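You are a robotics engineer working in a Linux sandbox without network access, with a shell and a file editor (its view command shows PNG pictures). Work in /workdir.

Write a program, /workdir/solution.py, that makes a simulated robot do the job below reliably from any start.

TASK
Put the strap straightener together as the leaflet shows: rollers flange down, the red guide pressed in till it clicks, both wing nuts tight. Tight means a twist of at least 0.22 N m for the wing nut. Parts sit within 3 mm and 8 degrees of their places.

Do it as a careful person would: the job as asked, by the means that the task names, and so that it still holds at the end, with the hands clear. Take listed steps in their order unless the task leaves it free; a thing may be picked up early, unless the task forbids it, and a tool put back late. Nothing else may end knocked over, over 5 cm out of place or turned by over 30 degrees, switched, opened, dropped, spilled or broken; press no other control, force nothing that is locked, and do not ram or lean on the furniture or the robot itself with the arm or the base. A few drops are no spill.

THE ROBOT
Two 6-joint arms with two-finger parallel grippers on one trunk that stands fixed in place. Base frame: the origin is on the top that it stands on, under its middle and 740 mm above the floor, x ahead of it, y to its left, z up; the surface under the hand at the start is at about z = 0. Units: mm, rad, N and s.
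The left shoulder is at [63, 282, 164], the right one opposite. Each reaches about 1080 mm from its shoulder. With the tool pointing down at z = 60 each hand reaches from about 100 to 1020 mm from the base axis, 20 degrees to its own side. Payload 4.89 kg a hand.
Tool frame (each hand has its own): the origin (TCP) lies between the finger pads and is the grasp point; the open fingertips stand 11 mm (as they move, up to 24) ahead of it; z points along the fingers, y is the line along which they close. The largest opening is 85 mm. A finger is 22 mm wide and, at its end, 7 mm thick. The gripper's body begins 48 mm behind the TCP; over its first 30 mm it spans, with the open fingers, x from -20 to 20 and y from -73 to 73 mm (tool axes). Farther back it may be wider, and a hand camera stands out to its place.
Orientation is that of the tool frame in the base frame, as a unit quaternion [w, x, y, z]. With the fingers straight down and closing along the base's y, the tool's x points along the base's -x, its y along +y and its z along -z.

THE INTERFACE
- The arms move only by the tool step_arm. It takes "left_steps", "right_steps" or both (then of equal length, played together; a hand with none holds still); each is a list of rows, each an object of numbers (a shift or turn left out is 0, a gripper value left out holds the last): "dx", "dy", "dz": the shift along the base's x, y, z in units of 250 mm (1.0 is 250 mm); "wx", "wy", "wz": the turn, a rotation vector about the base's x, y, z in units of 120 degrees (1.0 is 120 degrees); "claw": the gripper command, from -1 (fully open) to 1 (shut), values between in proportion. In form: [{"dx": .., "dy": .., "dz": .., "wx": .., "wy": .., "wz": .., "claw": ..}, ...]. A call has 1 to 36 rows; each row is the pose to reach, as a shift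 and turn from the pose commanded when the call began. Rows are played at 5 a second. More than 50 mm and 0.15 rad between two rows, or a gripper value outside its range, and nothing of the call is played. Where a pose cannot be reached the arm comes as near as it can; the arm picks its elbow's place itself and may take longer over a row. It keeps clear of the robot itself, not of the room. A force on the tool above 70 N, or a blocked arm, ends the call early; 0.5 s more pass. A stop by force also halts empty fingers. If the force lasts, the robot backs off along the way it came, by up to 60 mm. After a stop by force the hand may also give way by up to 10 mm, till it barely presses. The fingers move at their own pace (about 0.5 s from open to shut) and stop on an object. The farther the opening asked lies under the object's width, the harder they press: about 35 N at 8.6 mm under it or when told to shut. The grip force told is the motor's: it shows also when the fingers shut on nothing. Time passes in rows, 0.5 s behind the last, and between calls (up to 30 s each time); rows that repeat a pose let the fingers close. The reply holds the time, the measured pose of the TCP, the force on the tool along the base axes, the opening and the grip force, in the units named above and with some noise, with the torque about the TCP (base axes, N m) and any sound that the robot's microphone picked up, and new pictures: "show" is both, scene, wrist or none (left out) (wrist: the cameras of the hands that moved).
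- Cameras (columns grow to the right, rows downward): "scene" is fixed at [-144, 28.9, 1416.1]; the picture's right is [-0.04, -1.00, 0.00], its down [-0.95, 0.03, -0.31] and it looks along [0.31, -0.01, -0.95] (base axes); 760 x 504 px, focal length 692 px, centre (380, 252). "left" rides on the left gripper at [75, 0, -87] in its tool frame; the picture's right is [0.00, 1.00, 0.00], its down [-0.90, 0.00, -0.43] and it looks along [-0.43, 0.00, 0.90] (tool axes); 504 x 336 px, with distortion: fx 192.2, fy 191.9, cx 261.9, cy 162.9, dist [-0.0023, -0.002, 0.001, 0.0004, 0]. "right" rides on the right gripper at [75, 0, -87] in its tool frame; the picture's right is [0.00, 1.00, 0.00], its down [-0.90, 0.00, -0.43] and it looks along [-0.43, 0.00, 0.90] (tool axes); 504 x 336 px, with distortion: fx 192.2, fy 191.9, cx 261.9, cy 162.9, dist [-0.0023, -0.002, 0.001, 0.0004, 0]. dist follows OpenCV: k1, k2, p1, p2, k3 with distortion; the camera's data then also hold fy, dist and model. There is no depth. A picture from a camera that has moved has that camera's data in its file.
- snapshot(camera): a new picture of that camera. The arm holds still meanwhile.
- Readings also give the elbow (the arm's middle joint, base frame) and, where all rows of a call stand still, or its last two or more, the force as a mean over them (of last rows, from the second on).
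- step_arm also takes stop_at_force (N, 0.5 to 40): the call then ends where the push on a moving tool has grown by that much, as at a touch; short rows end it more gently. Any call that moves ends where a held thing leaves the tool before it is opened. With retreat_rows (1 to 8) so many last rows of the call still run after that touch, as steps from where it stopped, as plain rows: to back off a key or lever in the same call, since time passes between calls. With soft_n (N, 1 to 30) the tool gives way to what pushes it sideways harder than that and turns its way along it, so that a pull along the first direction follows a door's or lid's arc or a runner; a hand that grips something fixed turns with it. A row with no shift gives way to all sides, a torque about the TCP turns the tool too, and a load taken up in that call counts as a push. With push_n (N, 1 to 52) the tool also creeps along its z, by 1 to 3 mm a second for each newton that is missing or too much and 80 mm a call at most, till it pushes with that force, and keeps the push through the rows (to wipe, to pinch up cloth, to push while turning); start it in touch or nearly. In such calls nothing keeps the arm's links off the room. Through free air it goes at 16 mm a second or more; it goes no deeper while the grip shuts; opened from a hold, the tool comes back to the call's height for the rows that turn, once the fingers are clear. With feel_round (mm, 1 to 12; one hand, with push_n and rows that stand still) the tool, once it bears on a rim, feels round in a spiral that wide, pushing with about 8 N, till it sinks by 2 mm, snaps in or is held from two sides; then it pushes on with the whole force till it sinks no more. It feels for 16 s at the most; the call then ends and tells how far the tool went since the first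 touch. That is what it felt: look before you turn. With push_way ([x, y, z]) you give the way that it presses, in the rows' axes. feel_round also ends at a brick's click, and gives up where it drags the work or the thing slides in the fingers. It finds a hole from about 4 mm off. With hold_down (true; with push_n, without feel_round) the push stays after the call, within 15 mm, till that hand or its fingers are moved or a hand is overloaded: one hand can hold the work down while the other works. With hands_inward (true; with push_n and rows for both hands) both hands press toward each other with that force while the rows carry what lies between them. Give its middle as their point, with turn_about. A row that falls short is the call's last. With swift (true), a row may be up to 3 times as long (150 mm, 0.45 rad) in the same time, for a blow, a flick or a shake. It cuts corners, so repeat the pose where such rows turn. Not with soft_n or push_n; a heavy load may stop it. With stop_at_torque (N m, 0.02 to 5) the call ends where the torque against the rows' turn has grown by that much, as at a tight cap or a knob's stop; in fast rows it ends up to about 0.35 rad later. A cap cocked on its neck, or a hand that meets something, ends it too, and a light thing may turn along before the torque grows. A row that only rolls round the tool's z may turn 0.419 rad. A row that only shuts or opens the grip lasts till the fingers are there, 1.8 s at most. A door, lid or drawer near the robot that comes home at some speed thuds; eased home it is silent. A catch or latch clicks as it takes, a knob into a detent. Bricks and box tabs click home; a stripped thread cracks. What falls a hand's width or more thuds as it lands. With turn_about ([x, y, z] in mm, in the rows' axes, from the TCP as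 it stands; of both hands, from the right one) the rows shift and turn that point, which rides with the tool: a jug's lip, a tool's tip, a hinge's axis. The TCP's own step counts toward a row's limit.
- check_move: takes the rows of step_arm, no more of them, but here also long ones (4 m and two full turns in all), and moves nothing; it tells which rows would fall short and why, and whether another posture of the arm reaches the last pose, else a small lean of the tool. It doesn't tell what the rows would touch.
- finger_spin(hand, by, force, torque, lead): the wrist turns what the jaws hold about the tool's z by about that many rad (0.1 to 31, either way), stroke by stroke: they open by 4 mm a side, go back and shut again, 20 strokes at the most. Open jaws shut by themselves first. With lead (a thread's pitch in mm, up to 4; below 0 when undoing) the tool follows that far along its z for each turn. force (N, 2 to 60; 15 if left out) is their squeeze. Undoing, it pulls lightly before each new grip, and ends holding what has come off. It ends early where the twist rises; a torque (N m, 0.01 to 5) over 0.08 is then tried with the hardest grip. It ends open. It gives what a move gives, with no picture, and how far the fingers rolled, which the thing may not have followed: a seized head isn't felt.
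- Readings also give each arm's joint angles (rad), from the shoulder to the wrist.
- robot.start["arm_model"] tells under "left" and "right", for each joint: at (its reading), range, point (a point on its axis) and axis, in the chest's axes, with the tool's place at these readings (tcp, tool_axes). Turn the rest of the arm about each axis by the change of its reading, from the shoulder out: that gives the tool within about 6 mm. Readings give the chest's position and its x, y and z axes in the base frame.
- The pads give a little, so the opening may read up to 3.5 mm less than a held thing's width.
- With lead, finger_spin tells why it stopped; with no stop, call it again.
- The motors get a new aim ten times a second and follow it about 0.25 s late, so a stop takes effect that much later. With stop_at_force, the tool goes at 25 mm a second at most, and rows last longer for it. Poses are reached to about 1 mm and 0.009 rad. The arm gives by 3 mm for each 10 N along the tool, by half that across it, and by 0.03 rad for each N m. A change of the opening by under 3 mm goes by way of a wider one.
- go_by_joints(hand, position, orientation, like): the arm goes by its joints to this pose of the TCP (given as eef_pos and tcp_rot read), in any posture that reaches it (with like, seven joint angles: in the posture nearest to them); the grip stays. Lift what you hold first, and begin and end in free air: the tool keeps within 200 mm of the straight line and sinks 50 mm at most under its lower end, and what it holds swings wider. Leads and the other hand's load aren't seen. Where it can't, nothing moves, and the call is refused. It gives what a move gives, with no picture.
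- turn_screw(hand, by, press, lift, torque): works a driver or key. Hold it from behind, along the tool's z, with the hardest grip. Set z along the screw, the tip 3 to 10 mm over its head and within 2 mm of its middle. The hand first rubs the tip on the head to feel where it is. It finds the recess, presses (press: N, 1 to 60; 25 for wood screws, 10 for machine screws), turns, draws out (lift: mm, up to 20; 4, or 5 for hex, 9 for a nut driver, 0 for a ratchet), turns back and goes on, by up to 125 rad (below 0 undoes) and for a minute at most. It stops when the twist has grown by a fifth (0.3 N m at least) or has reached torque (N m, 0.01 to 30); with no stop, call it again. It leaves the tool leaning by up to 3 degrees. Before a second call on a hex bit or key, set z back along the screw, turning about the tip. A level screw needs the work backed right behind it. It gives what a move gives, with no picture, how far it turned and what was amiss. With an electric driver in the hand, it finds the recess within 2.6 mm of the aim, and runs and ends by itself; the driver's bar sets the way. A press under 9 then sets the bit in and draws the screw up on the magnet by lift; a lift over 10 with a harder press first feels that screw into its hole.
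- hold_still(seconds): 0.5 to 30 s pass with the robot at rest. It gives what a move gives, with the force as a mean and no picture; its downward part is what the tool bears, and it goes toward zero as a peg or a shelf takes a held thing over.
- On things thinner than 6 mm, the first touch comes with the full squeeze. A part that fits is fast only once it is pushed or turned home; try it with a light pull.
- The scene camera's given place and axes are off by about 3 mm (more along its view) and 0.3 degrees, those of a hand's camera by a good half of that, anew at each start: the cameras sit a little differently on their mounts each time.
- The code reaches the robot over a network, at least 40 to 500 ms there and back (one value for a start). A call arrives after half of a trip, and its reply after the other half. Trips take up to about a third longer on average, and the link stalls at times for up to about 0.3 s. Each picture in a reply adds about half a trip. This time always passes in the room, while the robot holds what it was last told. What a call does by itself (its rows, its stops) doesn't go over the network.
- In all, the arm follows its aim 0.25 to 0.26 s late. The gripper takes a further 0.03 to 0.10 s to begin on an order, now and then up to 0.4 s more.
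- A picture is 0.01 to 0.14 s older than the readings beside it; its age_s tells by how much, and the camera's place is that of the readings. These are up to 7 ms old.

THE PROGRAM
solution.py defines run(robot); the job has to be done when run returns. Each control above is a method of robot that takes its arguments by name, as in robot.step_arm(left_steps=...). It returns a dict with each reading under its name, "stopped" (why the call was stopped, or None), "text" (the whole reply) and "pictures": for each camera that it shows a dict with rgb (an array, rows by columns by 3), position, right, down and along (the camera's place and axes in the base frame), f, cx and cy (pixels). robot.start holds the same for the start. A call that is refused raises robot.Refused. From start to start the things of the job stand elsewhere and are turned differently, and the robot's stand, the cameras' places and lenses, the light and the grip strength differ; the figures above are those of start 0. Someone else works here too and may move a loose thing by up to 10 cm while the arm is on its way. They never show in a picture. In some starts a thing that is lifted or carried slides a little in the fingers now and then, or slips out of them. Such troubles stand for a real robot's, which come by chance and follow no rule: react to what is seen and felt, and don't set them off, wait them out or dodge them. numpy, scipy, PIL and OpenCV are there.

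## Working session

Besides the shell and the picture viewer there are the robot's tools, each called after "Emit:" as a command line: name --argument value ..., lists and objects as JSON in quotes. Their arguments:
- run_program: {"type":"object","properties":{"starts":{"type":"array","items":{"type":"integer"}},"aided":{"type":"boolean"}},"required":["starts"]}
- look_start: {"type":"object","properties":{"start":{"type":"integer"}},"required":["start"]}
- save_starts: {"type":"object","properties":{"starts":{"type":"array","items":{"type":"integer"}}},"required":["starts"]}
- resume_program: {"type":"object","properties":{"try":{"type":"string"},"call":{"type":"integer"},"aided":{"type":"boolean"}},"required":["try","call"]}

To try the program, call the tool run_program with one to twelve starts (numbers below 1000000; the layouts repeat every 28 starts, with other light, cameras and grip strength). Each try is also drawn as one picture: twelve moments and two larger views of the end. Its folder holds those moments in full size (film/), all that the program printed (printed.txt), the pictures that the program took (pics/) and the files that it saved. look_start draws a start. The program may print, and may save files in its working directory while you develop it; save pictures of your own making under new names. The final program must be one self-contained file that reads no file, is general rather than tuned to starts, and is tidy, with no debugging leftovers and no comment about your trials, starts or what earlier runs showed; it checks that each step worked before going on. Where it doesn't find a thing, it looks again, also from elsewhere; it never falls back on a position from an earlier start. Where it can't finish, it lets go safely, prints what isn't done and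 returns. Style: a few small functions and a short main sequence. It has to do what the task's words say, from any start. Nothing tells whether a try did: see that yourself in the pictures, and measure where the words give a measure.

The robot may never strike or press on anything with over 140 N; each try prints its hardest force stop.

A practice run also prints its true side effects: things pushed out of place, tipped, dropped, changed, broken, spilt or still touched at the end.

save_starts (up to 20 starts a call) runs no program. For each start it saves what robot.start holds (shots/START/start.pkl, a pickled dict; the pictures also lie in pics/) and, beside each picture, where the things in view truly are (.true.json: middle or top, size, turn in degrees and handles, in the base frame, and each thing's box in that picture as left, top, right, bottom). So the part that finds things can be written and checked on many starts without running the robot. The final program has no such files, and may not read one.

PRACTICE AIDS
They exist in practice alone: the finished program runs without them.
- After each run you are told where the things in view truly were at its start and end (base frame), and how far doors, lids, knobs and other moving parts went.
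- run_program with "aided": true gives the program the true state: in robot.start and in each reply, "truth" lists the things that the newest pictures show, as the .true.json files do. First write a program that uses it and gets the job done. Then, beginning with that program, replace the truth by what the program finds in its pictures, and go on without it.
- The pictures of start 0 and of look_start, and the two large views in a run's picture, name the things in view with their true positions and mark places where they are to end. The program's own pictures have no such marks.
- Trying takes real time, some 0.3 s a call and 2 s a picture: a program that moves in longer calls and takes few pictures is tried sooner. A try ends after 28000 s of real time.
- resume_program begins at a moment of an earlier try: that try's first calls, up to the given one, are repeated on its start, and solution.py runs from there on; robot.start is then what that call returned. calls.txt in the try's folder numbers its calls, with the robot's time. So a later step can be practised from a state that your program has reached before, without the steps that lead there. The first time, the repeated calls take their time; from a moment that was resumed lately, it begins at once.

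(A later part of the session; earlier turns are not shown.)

Emit:
run_program --starts '[14,12,11,16,19,21,22]' --aided true

```text
start 14: the program ran to its end; ended at 2481 s after 1384 calls; force stops 0; side effects: none; picture: runs/029_start14/film.png
truly, at the start (base frame, mm): straightener base middle [262.0, 28.0, 30.0], turned -91.0 degrees; roller middle [390.0, 236.0, 11.0], turned 93.0 degrees; roller middle [263.0, -177.0, 11.0], turned 4.0 degrees; roller middle [133.0, -25.0, 11.0], turned 141.0 degrees; roller middle [392.0, -76.0, 11.0], turned -29.0 degrees; roller middle [255.0, 223.0, 11.0], turned 39.0 degrees; brass spacer middle [-2.0, -294.0, 11.0], turned -166.0 degrees; brass spacer middle [340.0, -248.0, 11.0], turned -82.0 degrees; cover plate middle [386.0, 65.0, 17.0], turned -92.0 degrees; wing nut middle [174.0, -106.0, 10.0], turned 80.0 degrees; wing nut middle [404.0, -292.0, 10.0], turned -8.0 degrees; strap guide middle [378.0, -131.0, 17.0], turned -125.0 degrees; leaflet middle [549.0, 6.0, 133.0], turned -91.0 degrees; leaflet middle [609.0, -590.0, 133.0], turned -90.0 degrees; plate rest middle [385.0, 65.0, 7.0], turned -92.0 degrees; woven hamper middle [600.0, 450.0, 90.0], turned -85.0 degrees
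truly, at the end (base frame, mm): straightener base middle [262.0, 29.0, 30.0], turned -90.0 degrees; roller middle [249.0, -40.0, 29.0], turned 128.0 degrees; axle middle [275.0, -12.0, 30.0], turned -44.0 degrees; axle middle [248.0, 16.0, 30.0], turned -45.0 degrees; roller middle [248.0, 72.0, 29.0], turned 119.0 degrees; axle middle [275.0, 44.0, 30.0], turned -45.0 degrees; axle middle [248.0, 72.0, 30.0], turned -75.0 degrees; roller middle [248.0, 16.0, 29.0], turned 64.0 degrees; cover plate middle [264.0, 16.0, 43.0], turned -90.0 degrees; wing nut middle [236.0, 126.0, 28.0], turned -173.0 degrees; wing nut middle [315.0, 111.0, 13.0], turned 167.0 degrees; strap guide middle [261.0, 140.0, 26.0], turned -90.0 degrees; plate rest middle [385.0, 67.0, 7.0], turned -92.0 degrees; leaflet middle [549.0, 6.0, 133.0], turned -91.0 degrees; axle holder middle [97.0, 187.0, 10.0], turned -85.0 degrees
DROPPED axle 4 at [245.2, -38.2, 125.0, 149.4, 0.0]
no grasp is in reach
the part has gone
no grasp is in reach
the fingers did not close on the part
DROPPED wing nut 14 at [279.7, 104.3, 104.7, 97.1, 0.0]
the fingers did not close on the part
stopped in row 3 (left hand): the force on the tool changed by as much as was asked; the commanded pose now lies on the row's line, as far along as the tool got
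DROPPED wing nut 14 at [280.8, 104.3, 103.4, 97.0, 0.0]
stopped in row 4 (left hand): the force on the tool changed by as much as was asked; the commanded pose now lies on the row's line, as far along as the tool got
stopped in row 3 (left hand): the force on the tool changed by as much as was asked; the commanded pose now lies on the row's line, as far along as the tool got
DROPPED wing nut 14 at [279.6, 104.5, 94.7, 97.0, 0.0]
the fingers did not close on the part
the part has gone
Not done: wing nut, wing nut

start 12: the program ran to its end; ended at 3172 s after 1419 calls; force stops 0; side effects: none; picture: runs/029_start12/film.png
truly, at the start (base frame, mm): straightener base middle [277.0, -17.0, 30.0], turned -89.0 degrees; roller middle [265.0, 157.0, 11.0], turned 162.0 degrees; roller middle [129.0, -75.0, 11.0], turned 168.0 degrees; roller middle [365.0, 115.0, 11.0], turned -103.0 degrees; roller middle [401.0, -178.0, 11.0], turned 165.0 degrees; roller middle [109.0, 83.0, 11.0], turned 104.0 degrees; brass spacer middle [219.0, -190.0, 11.0], turned -60.0 degrees; brass spacer middle [177.0, -1.0, 11.0], turned 81.0 degrees; cover plate middle [378.0, -27.0, 17.0], turned -92.0 degrees; wing nut middle [149.0, -202.0, 10.0], turned -106.0 degrees; wing nut middle [440.0, -116.0, 10.0], turned 88.0 degrees; strap guide middle [43.0, -231.0, 17.0], turned 135.0 degrees; leaflet middle [621.0, 39.0, 133.0], turned -90.0 degrees; woven hamper middle [600.0, 400.0, 90.0], turned -85.0 degrees; plate rest middle [377.0, -27.0, 7.0], turned -92.0 degrees
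truly, at the end (base frame, mm): straightener base middle [276.0, -15.0, 30.0], turned -89.0 degrees; axle middle [264.0, -84.0, 30.0], turned -62.0 degrees; roller middle [263.0, -28.0, 29.0], turned 120.0 degrees; axle middle [291.0, -56.0, 30.0], turned -73.0 degrees; axle middle [263.0, -28.0, 30.0], turned -104.0 degrees; roller middle [262.0, 27.0, 29.0], turned -122.0 degrees; axle middle [289.0, 0.0, 30.0], turned -43.0 degrees; axle middle [262.0, 28.0, 30.0], turned -73.0 degrees; roller middle [264.0, -84.0, 29.0], turned 61.0 degrees; cover plate middle [279.0, -28.0, 43.0], turned -89.0 degrees; wing nut middle [293.0, 61.0, 56.0], turned 54.0 degrees; wing nut middle [298.0, -115.0, 56.0], turned 129.0 degrees; strap guide middle [273.0, 96.0, 25.0], turned -89.0 degrees; plate rest middle [380.0, -26.0, 7.0], turned -93.0 degrees; axle holder middle [176.0, 207.0, 10.0], turned -89.0 degrees; leaflet middle [621.0, 39.0, 133.0], turned -90.0 degrees
DROPPED guide 12 at [269.3, 96.0, 63.8, 1.4, 11.2]
the part has gone
DROPPED wing nut 14 at [300.0, 56.5, 96.6, 93.0, 0.0]
stopped in row 3 (left hand): the force on the tool changed by as much as was asked; the commanded pose now lies on the row's line, as far along as the tool got
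stopped in row 3 (left hand): the force on the tool changed by as much as was asked; the commanded pose now lies on the row's line, as far along as the tool got
stopped in row 14 (left hand): the held thing left the tool; the commanded pose is now the measured one
DROPPED wing nut 15 at [294.8, -118.9, 97.1, 78.9, 0.0]
DROPPED wing nut 15 at [299.1, -117.1, 125.0, 163.3, 0.0]
the fingers did not close on the part
the nut does not come tight
the part has gone
no grasp is in reach
the fingers have lost the nut
The straightener is put together.

start 11: the program ran to its end; ended at 3620 s after 1737 calls; force stops 0; side effects: none; picture: runs/029_start11/film.png
truly, at the start (base frame, mm): straightener base middle [199.0, -84.0, 30.0], turned -77.0 degrees; roller middle [190.0, 127.0, 11.0], turned -146.0 degrees; roller middle [203.0, -327.0, 11.0], turned 150.0 degrees; roller middle [302.0, 175.0, 11.0], turned -13.0 degrees; roller middle [223.0, -256.0, 11.0], turned -153.0 degrees; roller middle [398.0, 39.0, 11.0], turned -157.0 degrees; brass spacer middle [44.0, -145.0, 11.0], turned 163.0 degrees; cover plate middle [326.0, -90.0, 17.0], turned -90.0 degrees; wing nut middle [380.0, -321.0, 10.0], turned 22.0 degrees; strap guide middle [380.0, -228.0, 17.0], turned -20.0 degrees; woven hamper middle [550.0, 350.0, 90.0], turned -85.0 degrees; leaflet middle [553.0, -40.0, 133.0], turned -85.0 degrees; plate rest middle [325.0, -90.0, 7.0], turned -90.0 degrees; leaflet middle [559.0, -690.0, 133.0], turned -90.0 degrees
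truly, at the end (base frame, mm): straightener base middle [200.0, -84.0, 30.0], turned -77.0 degrees; roller middle [176.0, -44.0, 29.0], turned -143.0 degrees; roller middle [222.0, -120.0, 29.0], turned -145.0 degrees; roller middle [202.0, -153.0, 29.0], turned -105.0 degrees; roller middle [210.0, -65.0, 29.0], turned 145.0 degrees; roller middle [189.0, -99.0, 29.0], turned -148.0 degrees; brass spacer middle [241.0, -177.0, 29.0], turned -11.0 degrees; cover plate middle [202.0, -98.0, 67.0], turned -77.0 degrees; wing nut middle [27.0, -273.0, 10.0], turned -177.0 degrees; wing nut middle [380.0, -321.0, 10.0], turned 22.0 degrees; strap guide middle [174.0, 25.0, 25.0], turned 103.0 degrees; brass pin middle [235.0, -465.0, 23.0], turned -90.0 degrees; basket handle middle [210.0, -515.0, 65.0], turned -90.0 degrees; brass pin middle [185.0, -465.0, 23.0], turned -90.0 degrees; plate rest middle [325.0, -90.0, 7.0], turned -90.0 degrees; handle holder middle [210.0, -490.0, 12.0], turned -90.0 degrees
DROPPED guide 12 at [171.7, 27.6, 61.6, 103.0, 0.0]
DROPPED cover 13 at [204.6, -97.0, 98.3, 103.0, 0.0]
the fingers did not close on the part
stopped in row 5 (right hand): the held thing left the tool; the commanded pose is now the measured one
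the part is not where it was seen
the arm fell short
no grasp is in reach
no grasp is in reach
no grasp is in reach
no grasp is in reach
no grasp is in reach
no grasp is in reach
no grasp is in reach
no grasp is in reach
the part is not to be seen
no grasp is in reach
the part is not to be seen
the part is not to be seen
Not done: cover, wing nut, wing nut

start 16: the program ran to its end; ended at 3136 s after 1532 calls; force stops 1, the hardest at 77 N; side effects: none; picture: runs/029_start16/film.png
truly, at the start (base frame, mm): straightener base middle [271.0, -100.0, 30.0], turned -94.0 degrees; roller middle [401.0, 154.0, 11.0], turned 29.0 degrees; roller middle [105.0, -135.0, 11.0], turned 49.0 degrees; roller middle [134.0, 23.0, 11.0], turned 140.0 degrees; roller middle [439.0, -357.0, 11.0], turned 110.0 degrees; roller middle [140.0, 135.0, 11.0], turned 138.0 degrees; brass spacer middle [383.0, -305.0, 11.0], turned 73.0 degrees; brass spacer middle [125.0, -193.0, 11.0], turned -2.0 degrees; cover plate middle [388.0, -59.0, 17.0], turned -103.0 degrees; wing nut middle [176.0, -121.0, 10.0], turned 163.0 degrees; wing nut middle [248.0, -362.0, 10.0], turned -104.0 degrees; strap guide middle [417.0, -415.0, 17.0], turned 16.0 degrees; leaflet middle [609.0, -690.0, 133.0], turned -90.0 degrees; leaflet middle [566.0, -86.0, 133.0], turned -86.0 degrees; shopping basket middle [290.0, -690.0, 55.0], turned -90.0 degrees; plate rest middle [387.0, -59.0, 7.0], turned -103.0 degrees
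truly, at the end (base frame, mm): straightener base middle [271.0, -100.0, 30.0], turned -94.0 degrees; roller middle [401.0, 154.0, 11.0], turned 29.0 degrees; roller middle [105.0, -135.0, 11.0], turned 49.0 degrees; roller middle [134.0, 23.0, 11.0], turned 140.0 degrees; roller middle [439.0, -357.0, 11.0], turned 110.0 degrees; roller middle [140.0, 135.0, 11.0], turned 138.0 degrees; brass spacer middle [383.0, -305.0, 11.0], turned 73.0 degrees; brass spacer middle [125.0, -193.0, 11.0], turned -2.0 degrees; cover plate middle [388.0, -59.0, 17.0], turned -103.0 degrees; wing nut middle [176.0, -121.0, 10.0], turned 163.0 degrees; wing nut middle [248.0, -362.0, 10.0], turned -104.0 degrees; strap guide middle [417.0, -415.0, 17.0], turned 16.0 degrees
DROPPED axle 1 at [283.8, -88.6, 125.0, -123.8, 0.0]
stopped in row 22 (left hand): the force on the tool passed its limit at 77 N (the readings are from after the stop); the commanded pose is now the measured one
stopped in row 1 (left hand): the held thing left the tool; the commanded pose is now the measured one
no grasp is in reach
no grasp is in reach
the part is not where it was seen
no grasp is in reach
the part does not go in
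no grasp is in reach
no grasp is in reach
the arm fell short
stopped in row 2 (left hand): the force on the tool changed by as much as was asked; the commanded pose now lies on the row's line, as far along as the tool got
stopped in row 2 (left hand): the force on the tool changed by as much as was asked; the commanded pose now lies on the row's line, as far along as the tool got
the part is not where it was seen
Not done: axle, white roller, orange roller, white roller, orange roller, white roller, spacer, spacer, guide, cover, wing nut, wing nut

start 19: the program ran to its end; ended at 3079 s after 1631 calls; force stops 0; side effects: none; picture: runs/029_start19/film.png
truly, at the start (base frame, mm): straightener base middle [255.0, 51.0, 30.0], turned -82.0 degrees; axle middle [251.0, 369.0, 28.0], turned -110.0 degrees; roller middle [379.0, 285.0, 11.0], turned -156.0 degrees; axle middle [241.0, 341.0, 28.0], turned -110.0 degrees; roller middle [399.0, -194.0, 11.0], turned -25.0 degrees; axle middle [230.0, 313.0, 28.0], turned -110.0 degrees; roller middle [323.0, 473.0, 11.0], turned 127.0 degrees; axle middle [220.0, 285.0, 28.0], turned -110.0 degrees; roller middle [158.0, 167.0, 11.0], turned 179.0 degrees; axle middle [209.0, 257.0, 28.0], turned -110.0 degrees; roller middle [70.0, 168.0, 11.0], turned -139.0 degrees; brass spacer middle [450.0, 23.0, 11.0], turned -110.0 degrees; brass spacer middle [327.0, -159.0, 11.0], turned 73.0 degrees; cover plate middle [374.0, 87.0, 17.0], turned -97.0 degrees; wing nut middle [221.0, -117.0, 10.0], turned 171.0 degrees; wing nut middle [51.0, -197.0, 10.0], turned -34.0 degrees
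truly, at the end (base frame, mm): straightener base middle [256.0, 53.0, 30.0], turned -83.0 degrees; axle middle [275.0, 14.0, 30.0], turned -118.0 degrees; roller middle [244.0, 39.0, 29.0], turned -153.0 degrees; axle middle [251.0, -17.0, 30.0], turned 52.0 degrees; axle middle [244.0, 38.0, 30.0], turned -77.0 degrees; roller middle [252.0, -17.0, 29.0], turned 142.0 degrees; axle middle [268.0, 70.0, 30.0], turned -81.0 degrees; roller middle [238.0, 94.0, 29.0], turned -103.0 degrees; brass spacer middle [288.0, -44.0, 29.0], turned 69.0 degrees; cover plate middle [260.0, 41.0, 43.0], turned -83.0 degrees; wing nut middle [321.0, 235.0, 10.0], turned -30.0 degrees; wing nut middle [265.0, 130.0, 56.0], turned -115.0 degrees; strap guide middle [242.0, 163.0, 25.0], turned 98.0 degrees; axle holder middle [230.0, 313.0, 10.0], turned -110.0 degrees; plate rest middle [374.0, 87.0, 7.0], turned -97.0 degrees; leaflet middle [589.0, -3.0, 133.0], turned -93.0 degrees
DROPPED axle 3 at [268.7, 71.4, 124.9, 53.2, 0.0]
no grasp is in reach
no grasp is in reach
the part is not where it was seen
no grasp is in reach
the arm fell short
the arm fell short
the part does not go in
DROPPED wing nut 14 at [262.5, 127.9, 93.0, 98.9, 0.0]
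stopped in row 3 (left hand): the force on the tool changed by as much as was asked; the commanded pose now lies on the row's line, as far along as the tool got
DROPPED wing nut 14 at [262.9, 131.4, 98.4, 98.9, 0.0]
the fingers have lost the nut
Not done: wing nut

start 21: the program ran to its end; ended at 2381 s after 1188 calls; force stops 0; side effects: none; picture: runs/029_start21/film.png
truly, at the start (base frame, mm): straightener base middle [255.0, -35.0, 30.0], turned -95.0 degrees; roller middle [154.0, -79.0, 11.0], turned -169.0 degrees; roller middle [270.0, -340.0, 11.0], turned -68.0 degrees; roller middle [359.0, -345.0, 11.0], turned -147.0 degrees; roller middle [280.0, 229.0, 11.0], turned -76.0 degrees; brass spacer middle [432.0, -135.0, 11.0], turned 112.0 degrees; brass spacer middle [196.0, -238.0, 11.0], turned 78.0 degrees; cover plate middle [400.0, 21.0, 17.0], turned -65.0 degrees; wing nut middle [359.0, -132.0, 10.0], turned -131.0 degrees; wing nut middle [74.0, -60.0, 10.0], turned -120.0 degrees; strap guide middle [139.0, -139.0, 17.0], turned 72.0 degrees; woven hamper middle [600.0, 400.0, 90.0], turned -85.0 degrees; leaflet middle [609.0, 0.0, 133.0], turned -85.0 degrees; plate rest middle [400.0, 21.0, 7.0], turned -65.0 degrees
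truly, at the end (base frame, mm): straightener base middle [255.0, -35.0, 30.0], turned -95.0 degrees; axle middle [235.0, -102.0, 30.0], turned 16.0 degrees; roller middle [246.0, 10.0, 29.0], turned 175.0 degrees; axle middle [265.0, -76.0, 30.0], turned -50.0 degrees; roller middle [270.0, -20.0, 29.0], turned -13.0 degrees; axle middle [241.0, -46.0, 30.0], turned -51.0 degrees; roller middle [235.0, -101.0, 29.0], turned 28.0 degrees; axle middle [270.0, -20.0, 30.0], turned -52.0 degrees; roller middle [265.0, -77.0, 29.0], turned -72.0 degrees; axle middle [246.0, 10.0, 30.0], turned -49.0 degrees; roller middle [241.0, -46.0, 29.0], turned -20.0 degrees; brass spacer middle [281.0, 39.0, 29.0], turned 95.0 degrees; brass spacer middle [264.0, -137.0, 29.0], turned 86.0 degrees; cover plate middle [256.0, -48.0, 43.0], turned -95.0 degrees; wing nut middle [344.0, 27.0, 7.0], turned -133.0 degrees; wing nut middle [272.0, 66.0, 26.0], turned 27.0 degrees
DROPPED axle 4 at [237.1, -101.0, 82.5, 144.5, 0.0]
no grasp is in reach
the part is not where it was seen
the part has gone
DROPPED wing nut 14 at [282.6, 41.3, 101.5, 180.8, 0.0]
DROPPED wing nut 14 at [279.4, 40.8, 125.0, 180.8, 0.0]
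stopped in row 2 (right hand): the force on the tool changed by as much as was asked; the commanded pose now lies on the row's line, as far along as the tool got
stopped in row 2 (right hand): the force on the tool changed by as much as was asked; the commanded pose now lies on the row's line, as far along as the tool got
stopped in row 2 (right hand): the force on the tool changed by as much as was asked; the commanded pose now lies on the row's line, as far along as the tool got
stopped in row 2 (right hand): the force on the tool changed by as much as was asked; the commanded pose now lies on the row's line, as far along as the tool got
stopped in row 3 (right hand): the force on the tool changed by as much as was asked; the commanded pose now lies on the row's line, as far along as the tool got
the part has gone
the fingers did not close on the part
stopped in row 2 (right hand): the force on the tool changed by as much as was asked; the commanded pose now lies on the row's line, as far along as the tool got
stopped in row 2 (right hand): the force on the tool changed by as much as was asked; the commanded pose now lies on the row's line, as far along as the tool got
Not done: wing nut, wing nut

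start 22: the program ran to its end; ended at 2744 s after 1470 calls; force stops 0; side effects: none; picture: runs/029_start22/film.png
truly, at the start (base frame, mm): straightener base middle [244.0, 37.0, 30.0], turned -91.0 degrees; axle middle [57.0, 276.0, 28.0], turned -67.0 degrees; roller middle [131.0, 17.0, 11.0], turned 168.0 degrees; axle middle [68.0, 248.0, 28.0], turned -67.0 degrees; roller middle [133.0, 92.0, 11.0], turned 40.0 degrees; axle middle [80.0, 220.0, 28.0], turned -67.0 degrees; roller middle [321.0, 368.0, 11.0], turned -86.0 degrees; axle middle [91.0, 193.0, 28.0], turned -67.0 degrees; roller middle [103.0, -156.0, 11.0], turned 78.0 degrees; axle middle [103.0, 165.0, 28.0], turned -67.0 degrees; brass spacer middle [295.0, -181.0, 11.0], turned -161.0 degrees; brass spacer middle [347.0, -138.0, 11.0], turned -16.0 degrees; cover plate middle [362.0, 64.0, 17.0], turned -73.0 degrees; wing nut middle [390.0, 199.0, 10.0], turned 19.0 degrees; wing nut middle [156.0, -82.0, 10.0], turned -62.0 degrees; strap guide middle [453.0, -274.0, 17.0], turned -31.0 degrees
truly, at the end (base frame, mm): straightener base middle [243.0, 37.0, 30.0], turned -91.0 degrees; axle middle [255.0, -3.0, 30.0], turned -76.0 degrees; roller middle [230.0, 80.0, 29.0], turned 121.0 degrees; axle middle [228.0, -31.0, 30.0], turned -75.0 degrees; roller middle [256.0, 52.0, 29.0], turned 19.0 degrees; axle middle [229.0, 25.0, 30.0], turned -75.0 degrees; roller middle [229.0, 24.0, 29.0], turned -125.0 degrees; roller middle [255.0, -4.0, 29.0], turned 19.0 degrees; axle middle [256.0, 52.0, 30.0], turned 6.0 degrees; roller middle [229.0, -31.0, 29.0], turned 82.0 degrees; brass spacer middle [260.0, -63.0, 29.0], turned -171.0 degrees; cover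 plate middle [245.0, 24.0, 43.0], turned -91.0 degrees; wing nut middle [303.0, 107.0, 10.0], turned -39.0 degrees; wing nut middle [263.0, 112.0, 56.0], turned -123.0 degrees; strap guide middle [244.0, 149.0, 25.0], turned 89.0 degrees; plate rest middle [362.0, 65.0, 7.0], turned -74.0 degrees
DROPPED axle 3 at [253.3, -15.3, 125.0, 73.6, 22.5]
the arm fell short
the part is not where it was seen
DROPPED wing nut 14 at [267.2, 111.3, 125.0, 187.1, 0.0]
stopped in row 5 (right hand): the force on the tool changed by as much as was asked; the commanded pose now lies on the row's line, as far along as the tool got
DROPPED wing nut 14 at [263.5, 109.1, 125.0, 187.0, 0.0]
stopped in row 3 (left hand): the force on the tool changed by as much as was asked; the commanded pose now lies on the row's line, as far along as the tool got
stopped in row 6 (left hand): the force on the tool changed by as much as was asked; the commanded pose now lies on the row's line, as far along as the tool got
the part has gone
the fingers did not close on the part
the part has gone
stopped in row 4 (left hand): the force on the tool changed by as much as was asked; the commanded pose now lies on the row's line, as far along as the tool got
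stopped in row 4 (left hand): the force on the tool changed by as much as was asked; the commanded pose now lies on the row's line, as far along as the tool got
Not done: wing nut
```

```bash
cd /workdir; ls; wc -l src/*.py; cat mk; ls runs | tail -30
```

```text
ba0.py
collect.py
ds.py
ev
final.py
geo.py
groups_a.pkl
groups_b.pkl
lg
lib0.py
mk
mont.py
mounts.pkl
off.py
pics
rb.py
runs
shots
sm
solution.py
src
src_025
src_026
start0
sub.py
t1.py
t10.py
t11.py
t12.py
t13.py
t14.py
t15.py
t16.py
t17.py
t18.py
t19.py
t2.py
t20.py
t21.py
t22.py
t23.py
t24.py
t25.py
t26.py
t27.py
t28.py
t3.py
t30.py
t31.py
t32.py
t33.py
t34.py
t35.py
t36.py
t37.py
t38.py
t39.py
t4.py
t40.py
t41.py
t42.py
t5.py
t6.py
t7.py
t8.py
t9.py
tr.py
v
  203 src/a_head.py
  169 src/b_arm.py
  121 src/c_aid.py
  272 src/c_bench.py
  225 src/c_see.py
  339 src/d_job.py
   16 src/t_drop.py
   22 src/t_nut.py
   23 src/t_park.py
   13 src/t_x.py
   52 src/z_dev.py
 1455 total
#!/bin/sh
cd /workdir; cat src/a_head.py src/b_arm.py src/c_see.py src/c_bench.py src/d_job.py > final.py; cp final.py solution.py; for f in "$@"; do cat src/$f.py >> solution.py; done; (cd /tmp; python3 -c "import sys;sys.path.insert(0,'/workdir');import solution"); date
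026_start15
026_start16
026_start17
026_start18
026_start19
026_start20
026_start21
026_start22
027_start10
027_start14
027_start17
028_start10
028_start11
028_start12
028_start14
028_start16
028_start17
028_start18
028_start19
028_start20
028_start24
028_start26
028_start27
029_start11
029_start12
029_start14
029_start16
029_start19
029_start21
029_start22
```

```bash
cd /workdir; cat src/a_head.py src/b_arm.py
```

```text
"""Assembles the strap straightener.

A pose is [x, y, z, yaw, tilt] in the robot's base frame: a turn about the vertical, then one about the
line along which the fingers close.  Lengths are in mm.
"""
from contextlib import contextmanager
from copy import copy
from dataclasses import dataclass, replace
from functools import lru_cache
from itertools import chain, product

import cv2
import numpy as np
from scipy.optimize import minimize
from scipy.spatial.transform import Rotation

QUARTER = np.pi / 2
DECK = 18                       # height of the base and of the axles' holder
TOP = 46                        # height of the mounted cover
LEDGES = DECK, 39, TOP, 53      # heights of the base, and of the rollers, the cover and the axles on it


class Trouble(Exception):
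    """A step did not work."""


# ---------------------------------------------------------------- the kit

def disc(radius, bottom, top, x=0, y=0):
    return x, y, 0, 0, radius, bottom, top


def block(length, width, bottom, top, x=0, y=0):
    return x, y, length / 2, width / 2, 0, bottom, top


@dataclass(eq=False)
class Kind:
    """A part, described about its middle."""
    name: str
    colour: str
    solids: list            # discs and blocks
    rests: list = ()        # height, tilt and spin in which it can lie; the first is upright
    grips: dict = None      # spin -> width between the fingers
    bite: float = 0         # height of the fingertips on the part
    turns: int = 24         # number of yaws in which it is alike
    holes: list = ()
    faces: list = None      # the upward faces of a polished part


@dataclass(eq=False)
class Thing:
    kind: Kind
    pose: np.ndarray
    spin: float = 0         # turn about its own z
    floor: float = 0        # height of what it lies on
    score: float = 0

    @property
    def upright(self):
        return abs(self.pose[4]) < 0.6

    @property
    def lying(self):
        return abs(np.sin(self.pose[4])) > 0.56

    @property
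    def faces(self):
        """Polished sides mirror their surroundings.  Only brass that mirrors the table keeps its colour."""
        return self.kind.faces if self.upright and (self.floor or self.kind.colour != 'brass') else None

    @property
    def outline(self):
        return to_world(self.pose, corners(tuple(self.kind.solids)).reshape(-1, 3), self.spin)


@dataclass(eq=False)
class Seat:
    kind: Kind
    at: tuple               # the part's middle, from the middle hole of the base
    depth: float            # how far the part sinks on its way in
    least: float = 0.3      # the match that a part shows when it is home
    ends_step: bool = False
    started: bool = False   # the part is here, but is not known to be fast
    filled: bool = False

    def on(self, base):
        """The part as it sits here."""
        return Thing(self.kind, np.r_[to_world(base.pose, self.at), base.pose[3:]], floor=DECK)

    def holds(self, part, base):
        """Whether the part is seen to be here.  A nut may be anywhere along its stud."""
        off = (self.on(base).pose - part.pose)[:3] * [1, 1, 0.7 * (self.kind is not NUT)]
        return part.score > self.least and not part.lying and np.linalg.norm(off) < 3.5


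PINS = [(-56, 0), (-28, 27), (0, 0), (28, 27), (56, 0)]
STUDS = [(-88, 32.5), (88, 32.5)]
BASE = Kind('base', 'blue', [block(255, 80, 0, 18, -12.5, 13.5)], [(0, 0, 0)], turns=1,
            holes=[disc(4.2, 18, 18, *p) for p in PINS] + [block(8.7, 15.5, 18, 18, -124, 13.5)])
POSTS = Kind('studs', 'grey', [disc(4, 18, 60, *p) for p in STUDS])
FEET = Kind('robot', 'grey', [disc(55, 0, 900), disc(85, 0, 240, 60, 420), disc(85, 0, 240, 60, -420)])
AXLE = Kind('axle', 'grey', [disc(4, -23, 23)], [(10, 0, 0), (4, QUARTER, 0), (23, 0, 0)], {0: 8}, 2,
            faces=[disc(3.8, 22, 23)])
ORANGE, WHITE = (Kind(name, colour, [disc(16, -10.5, 10.5), disc(17.8, -10.5, -8)],
                      [(10.5, 0, 0), (16.7, QUARTER + 0.1, 0), (10.5, np.pi, 0)], {0: 32}, -2.5,
                      holes=[disc(4.3, z, z) for z in (10.5, -10.5)])
                 for name, colour in (('orange roller', 'orange'), ('white roller', 'grey')))
SPACER = Kind('spacer', 'brass', [disc(8, -11, 11)], [(11, 0, 0), (8, QUARTER, 0)], {0: 16}, -3,
              holes=[disc(4.3, z, z) for z in (11, -11)], faces=[disc(8, 11, 11)])
GUIDE = Kind('guide', 'red', [block(14, 22, -7, 5), block(7.5, 14, -16.5, -7), *(block(14, 10, 5, 16, 0, y) for y in (6, -6))],
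             [(16.5, 0, 0), (7, QUARTER, 0), (11, QUARTER, QUARTER)], {0: 22, QUARTER: 14}, -1.5, 2,
             holes=[block(13, 2, 16, 16)])
COVER = Kind('cover', 'grey', [block(204, 55, -3, 3)], [(17, 0, 0), (3, 0, 0)], {0: 55, np.pi: 55}, -9, 1,
             holes=[disc(4.5, 3, 3, u, v - 16) for u, v in PINS + STUDS])
WINGS = [block(3.5, *size, 0, y * side) for *size, y in ((6, -4, 4, 10), (9.5, 1, 9, 14.2)) for side in (1, -1)]
NUT = Kind('wing nut', 'grey', [disc(7.5, -10, 0), *WINGS],
           [(10, 0, 0), (7.5, QUARTER, 0.3), (7.5, QUARTER, -0.3), (6.5, 2.1, 0)], {0: 38, QUARTER: 15}, -8, 2,
           holes=[disc(4, 0, 0)], faces=[disc(7.5, 0, 0), block(3.5, 7, 10, 10, 0, 15.5), block(3.5, 7, 10, 10, 0, -15.5)])
NUT_SHAPE = replace(NUT, colour=None)       # against the cover, only its outline shows
SPUN_NUT = Kind('wing nut', 'grey', [disc(20, -18, 2)])     # screwed down, with its wings at any angle
PEGS = Kind('axles and studs', 'grey', [disc(5, TOP, 53, *p) for p in PINS] + [disc(5, TOP, 60, *p) for p in STUDS])
PARTS = [NUT, COVER, GUIDE, SPACER, ORANGE, WHITE, AXLE]    # from the top down


def leaflet():
    """The seats in the order of the leaflet."""
    steps = ([Seat(AXLE, (u, v, 30), 11) for u, v in PINS],
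             [Seat(ORANGE if v else WHITE, (u, v, 28.5), 35) for u, v in PINS],
             [Seat(SPACER, (u, v, 29), 42, 0.1) for u, v in STUDS] + [Seat(GUIDE, (-124, 13.5, 25), 9.5)],
             [Seat(COVER, (0, 16, 43), 20)],
             [Seat(NUT, (u, v, 64), 6) for u, v in STUDS])
    return [replace(seat, ends_step=seat is step[-1]) for step in steps for seat in step]


# ---------------------------------------------------------------- geometry

def wrap(angle):
    return (angle + np.pi) % (2 * np.pi) - np.pi


def axes(pose, spin=0):
    """The axes of a part or a hand as columns; a hand's z points back along its fingers."""
    c, s, ct, st = np.cos(pose[3]), np.sin(pose[3]), np.cos(pose[4]), np.sin(pose[4])
    result = np.array([[c * ct, -s, -c * st], [s * ct, c, -s * st], [st, 0, ct]])
    return result @ axes([0, 0, 0, spin, 0]) if spin else result


def to_world(pose, points, spin=0):
    return pose[:3] + np.asarray(points) @ axes(pose, spin).T


def to_local(pose, points, spin=0):
    return (points - pose[:3]) @ axes(pose, spin)


def raised(pose, height):
    return pose + [0, 0, height, 0, 0]


def backed(pose, distance):
    """The hand's pose, drawn back along its fingers."""
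    return np.r_[to_world(pose, [0, 0, distance]), pose[3:]]


@lru_cache(None)
def corners(solids):
    """Points round the lower and upper edge of each solid."""
    angle = (np.arange(20) + 0.5) * np.pi / 10
    way = np.c_[np.cos(angle), np.sin(angle)]
    return np.array([[(*point, z) for point in [x, y] + np.sign(way) * [dx, dy] + radius * way for z in ends]
                     for x, y, dx, dy, radius, *ends in solids])


def gap(thing, points):
    """The distance from each point to the thing."""
    p = to_local(thing.pose, points, thing.spin)[..., None, :]
    s = np.array(thing.kind.solids)
    sideways = np.linalg.norm(np.maximum(abs(p[..., :2] - s[:, :2]) - s[:, 2:4], 0), axis=-1) - s[:, 4]
    return np.maximum(sideways, np.maximum(s[:, 5] - p[..., 2], p[..., 2] - s[:, 6])).min(-1)


def finger_reach(opening):
    return np.interp(opening, [20, 30, 45, 60, 85], [24.3, 23.7, 21.9, 19, 10.9])


def hand_points(opening):
    """Points on the fingers, the gripper's body, its camera and the wrist, in the hand's axes."""
    inside = [(up, back) for up in range(0, 45, 11) for back in (0, 7.5)]
    half = [(x, opening / 2 + back, up - finger_reach(opening)) for x in (-11, -4, 4, 11)
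            for up, back in (*inside, (31, 16), (40, 25), (48, 33), (60, 42))]
    half += product((-21, 21), np.linspace(6, 66 + opening / 8, 6), (48, 78))
    half += [(x, y, z) for y in (8, 23) for x, z in ((-98, 76), (-75, 86), (-108, 100), (-90, 125))]
    half += [(r * np.cos(a), r * np.sin(a), z) for a in np.linspace(0.3, 2.84, 5)
             for r, z in ((48, 100), (52, 150), (62, 220))]
    return np.vstack([half, np.array(half) * [1, -1, 1]])


def with_margin(hand):
    """The hand's points, moved outward and up or down by a margin that grows behind the fingers."""
    share = np.clip(hand[:, 2:] / 48, 0, 1)
    outward = hand * [1, 1, 0] / np.linalg.norm(hand[:, :2], axis=1, keepdims=True)
    return np.array([hand + share * (30 * outward + [0, 0, up]) for up in (-25, 0, 25)])

# ---------------------------------------------------------------- the arms

TRAVEL, CARRY = 200, 125    # height of the tool when empty and when it holds a part


class Arm:
    def __init__(self, robot, name):
        self.robot, self.name = robot, name
        self.side = 1 if name == 'left' else -1
        self.foot = np.array(robot.start['arm_model'][name]['point'][0][:2])
        self.mount = np.zeros(3)    # correction of the camera's place, in the hand's axes
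        self.calibrated = self.parked = False
        self.read(robot.start)

    def read(self, reply):
        w, x, y, z = reply[self.name + '_tcp_rot']
        joints = reply[self.name + '_joint angles']
        self.axes = Rotation.from_quat([x, y, z, w]).as_matrix() * [-1, 1, -1]
        self.bearing = -self.side * joints[0]
        wound = self.side * (joints[6] - joints[0])
        yaw = wound + wrap(np.arctan2(-self.axes[0, 1], self.axes[1, 1]) - wound)
        self.pose = np.r_[reply[self.name + '_eef_pos'], yaw, np.arctan2(self.axes[2, 0], self.axes[2, 2])]
        self.opening = reply[self.name + '_width']
        return reply

    def step(self, rows, **options):
        return self.read(self.robot.step_arm(**{self.name + '_steps': rows}, **options))

    def rows(self, poses):
        turns = Rotation.from_matrix([axes(p) @ self.axes.T for p in poses]).as_rotvec()
        for before, turn in zip(turns, turns[1:]):
            if np.linalg.norm(turn - before) > np.pi:   # the turn goes on beyond half a circle
                turn *= 1 - 2 * np.pi / np.linalg.norm(turn)
        rows = np.hstack([(np.array(poses)[:, :3] - self.pose[:3]) / 250, turns / np.radians(120)])
        return [dict(zip(('dx', 'dy', 'dz', 'wx', 'wy', 'wz'), row)) for row in rows.tolist()]

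    def path(self, waypoints, stride=40):
        poses = [self.pose]
        for end in waypoints:
            change = end - poses[-1]
            count = int(max(np.linalg.norm(change[:3]) / stride, np.linalg.norm(change[3:]) / 0.125)) + 1
            poses += list(np.linspace(poses[-1], end, count + 1)[1:])
        return poses[1:]

    def can(self, waypoints):
        poses = self.path(waypoints)
        rows = self.rows(poses[::-1][::len(poses) // 30 + 2][::-1])
        try:
            return 'every row is in reach' in self.robot.check_move(**{self.name + '_steps': rows})['text']
        except self.robot.Refused:
            return False

    def go(self, *waypoints, stride=40, exact=False, slack=0, **options):
        """Moves through the waypoints and eases into the last one.  Tells if it was stopped within slack of that."""
        *poses, last = [self.pose] + self.path(waypoints, stride)
        back = poses[-1] - last
        size = np.linalg.norm(back[:3]) + 1e-6
        tail = ((.5, 12), (.3, 3), (.2, .8), (.15, .45), (.1, .3), (.05, .15), (0, 0)) if exact else ((.3, 10), (0, 0))
        poses = poses[1:] + [last + back * min(share, left / size) for share, left in tail]
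        for first in range(0, len(poses), 36):
            batch = poses[first:first + 36]
            reply = self.step(self.rows(batch), **options)
            if reply['stopped'] and np.linalg.norm(self.pose[:3] - last[:3]) < slack:
                return True
            if reply['stopped'] or np.linalg.norm(self.pose[:3] - batch[-1][:3]) > 12:
                raise Trouble(reply['stopped'] or 'the arm fell short')
        return False

    def settle(self, pose, within):
        """Goes to a pose nearby and corrects the last millimetres."""
        for _ in range(4):
            self.go(pose, stride=20, exact=True)
            error = pose - self.pose
            if np.linalg.norm(error[:2]) < within and abs(error[2]) < 2.5 and np.linalg.norm(error[3:]) < within / 100:
                return

    def above(self, height):
        """The pose at this height: straight up or, where the arm is in its own way, back along the fingers."""
        lift = max(0, height - self.pose[2])
        up = raised(self.pose, lift)
        return up if lift < 5 or abs(self.pose[4]) < 0.3 or self.can([up]) else backed(self.pose, lift / np.cos(self.pose[4]))

    def rise(self, height):
        """Goes up, slowly at first."""
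        self.go(raised(self.pose, 7), raised(self.pose, 16), self.above(max(self.pose[2] + 28, height)), stride=30)

    def grip(self, opening):
        """Sets the fingers and gives the opening that they end at."""
        self.step([{'claw': float(np.clip(1 - opening / 42.5, -1, 1))}])
        return self.opening

    def roll(self, yaw, opening, pace, sink=0, **options):
        """Sets the fingers, then rolls the upright hand to this yaw.  Tells if a rising torque stopped it."""
        angles = np.linspace(0, yaw - self.pose[3], int(abs(yaw - self.pose[3]) / pace) + 2)
        rows = [dict(zip(('wx', 'wy', 'wz'), (self.axes[:, 2] * angle / np.radians(120)).tolist()), dz=-sink / 250)
                for angle in angles]
        stopped = self.step([{'claw': 1 - opening / 42.5}] * 2 + rows, **options)['stopped']
        if stopped and 'torque grew' not in stopped:
            raise Trouble(stopped)
        return bool(stopped)

    def twist(self):
        """The torque with which the hand is screwing something down."""
        return np.median([self.robot.hold_still(seconds=0.5)[self.name + '_torque'][2] for _ in range(3)])

    def press(self, force, radius):
        """Presses down, feeling round for a hole.  Gives what was felt and heard."""
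        reply = self.step([{'dx': 0}] * 4, push_n=force, feel_round=radius, push_way=[0, 0, -1])
        if 'left the tool' in reply['text']:
            raise Trouble(reply['stopped'])
        return reply['text']

    def wrist(self, pose):
        """The distance from the arm's foot to the wrist, and the arm's bearing, at this pose."""
        x, y = to_world(pose, [0, 0, 242])[:2] - self.foot
        radius = np.hypot(x, y)
        return radius, np.arctan2(y, x) + self.side * np.arcsin(min(1, 134 / radius))

    def unwound(self, pose):
        """The same pose with the yaw that the last joint can take."""
        bearing = self.wrist(pose)[1]
        return np.r_[pose[:3], bearing + wrap(pose[3] - bearing), pose[4]]

    def strain(self, pose):
        """How awkward the pose is for this arm."""
        radius, bearing = self.wrist(pose)
        height = pose[2] + 242 * np.cos(pose[4]) - max(0, np.linalg.norm(pose[:2] - self.foot) - radius) / 2
        return ((max(0, 310 - radius) / 25) ** 2 + (max(0, radius - 780) / 30) ** 2
                + (max(0, 190 - height) / 10) ** 2 + 30 * pose[4] ** 2
                + 40 * max(0, abs(wrap(pose[3] - bearing)) - 2.3) ** 2 + 0.2 * abs(wrap(pose[3] - bearing)))

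    def ring(self, bearing, radius, height):
        """The pose of the arm stretched out by this radius at this bearing."""
        c, s = np.cos(bearing), np.sin(bearing)
        return np.r_[self.foot + radius * np.array([c, s]) + 134 * self.side * np.array([s, -c]), height, bearing, 0]

    def route(self, poses, height):
        """Waypoints up, over and on through the poses, or None if they are out of reach."""
        turn = self.unwound(poses[-1]) - poses[-1]
        poses = [pose + turn for pose in poses]
        up, over = self.above(height), raised(poses[0], max(0, height - poses[0][2]))
        if np.linalg.norm(over - up) < 40 and np.linalg.norm(over[3:] - up[3:]) < 0.3:
            return poses if self.can(poses) else None
        bend = self.ring((self.bearing + self.wrist(over)[1]) / 2, 330, max(up[2], over[2]))
        bend[3:] = (up[3:] + over[3:]) / 2
        return next((way for way in ([up, over, *poses], [up, bend, over, *poses]) if self.can(way)), None)

    def travel(self, poses, height=TRAVEL):
        way = self.route(poses, height)
        if way is None:
            raise Trouble('out of reach')
        self.go(*way)

    def swing(self, bearing):
        return [self.ring(b, 200, 715) for b in np.linspace(self.bearing, bearing, 7)]

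    def park(self):
        """Stands the arm upright and turns its shoulder away from the work."""
        if not self.parked:
            self.travel([self.ring(-0.3 * self.side, 330, 400)])
            self.go(*self.swing(-2.1 * self.side))
            self.parked = True

    def unpark(self):
        if self.parked:
            self.go(*self.swing(-0.3 * self.side), self.ring(-0.3 * self.side, 330, 400))
            self.parked = False
```

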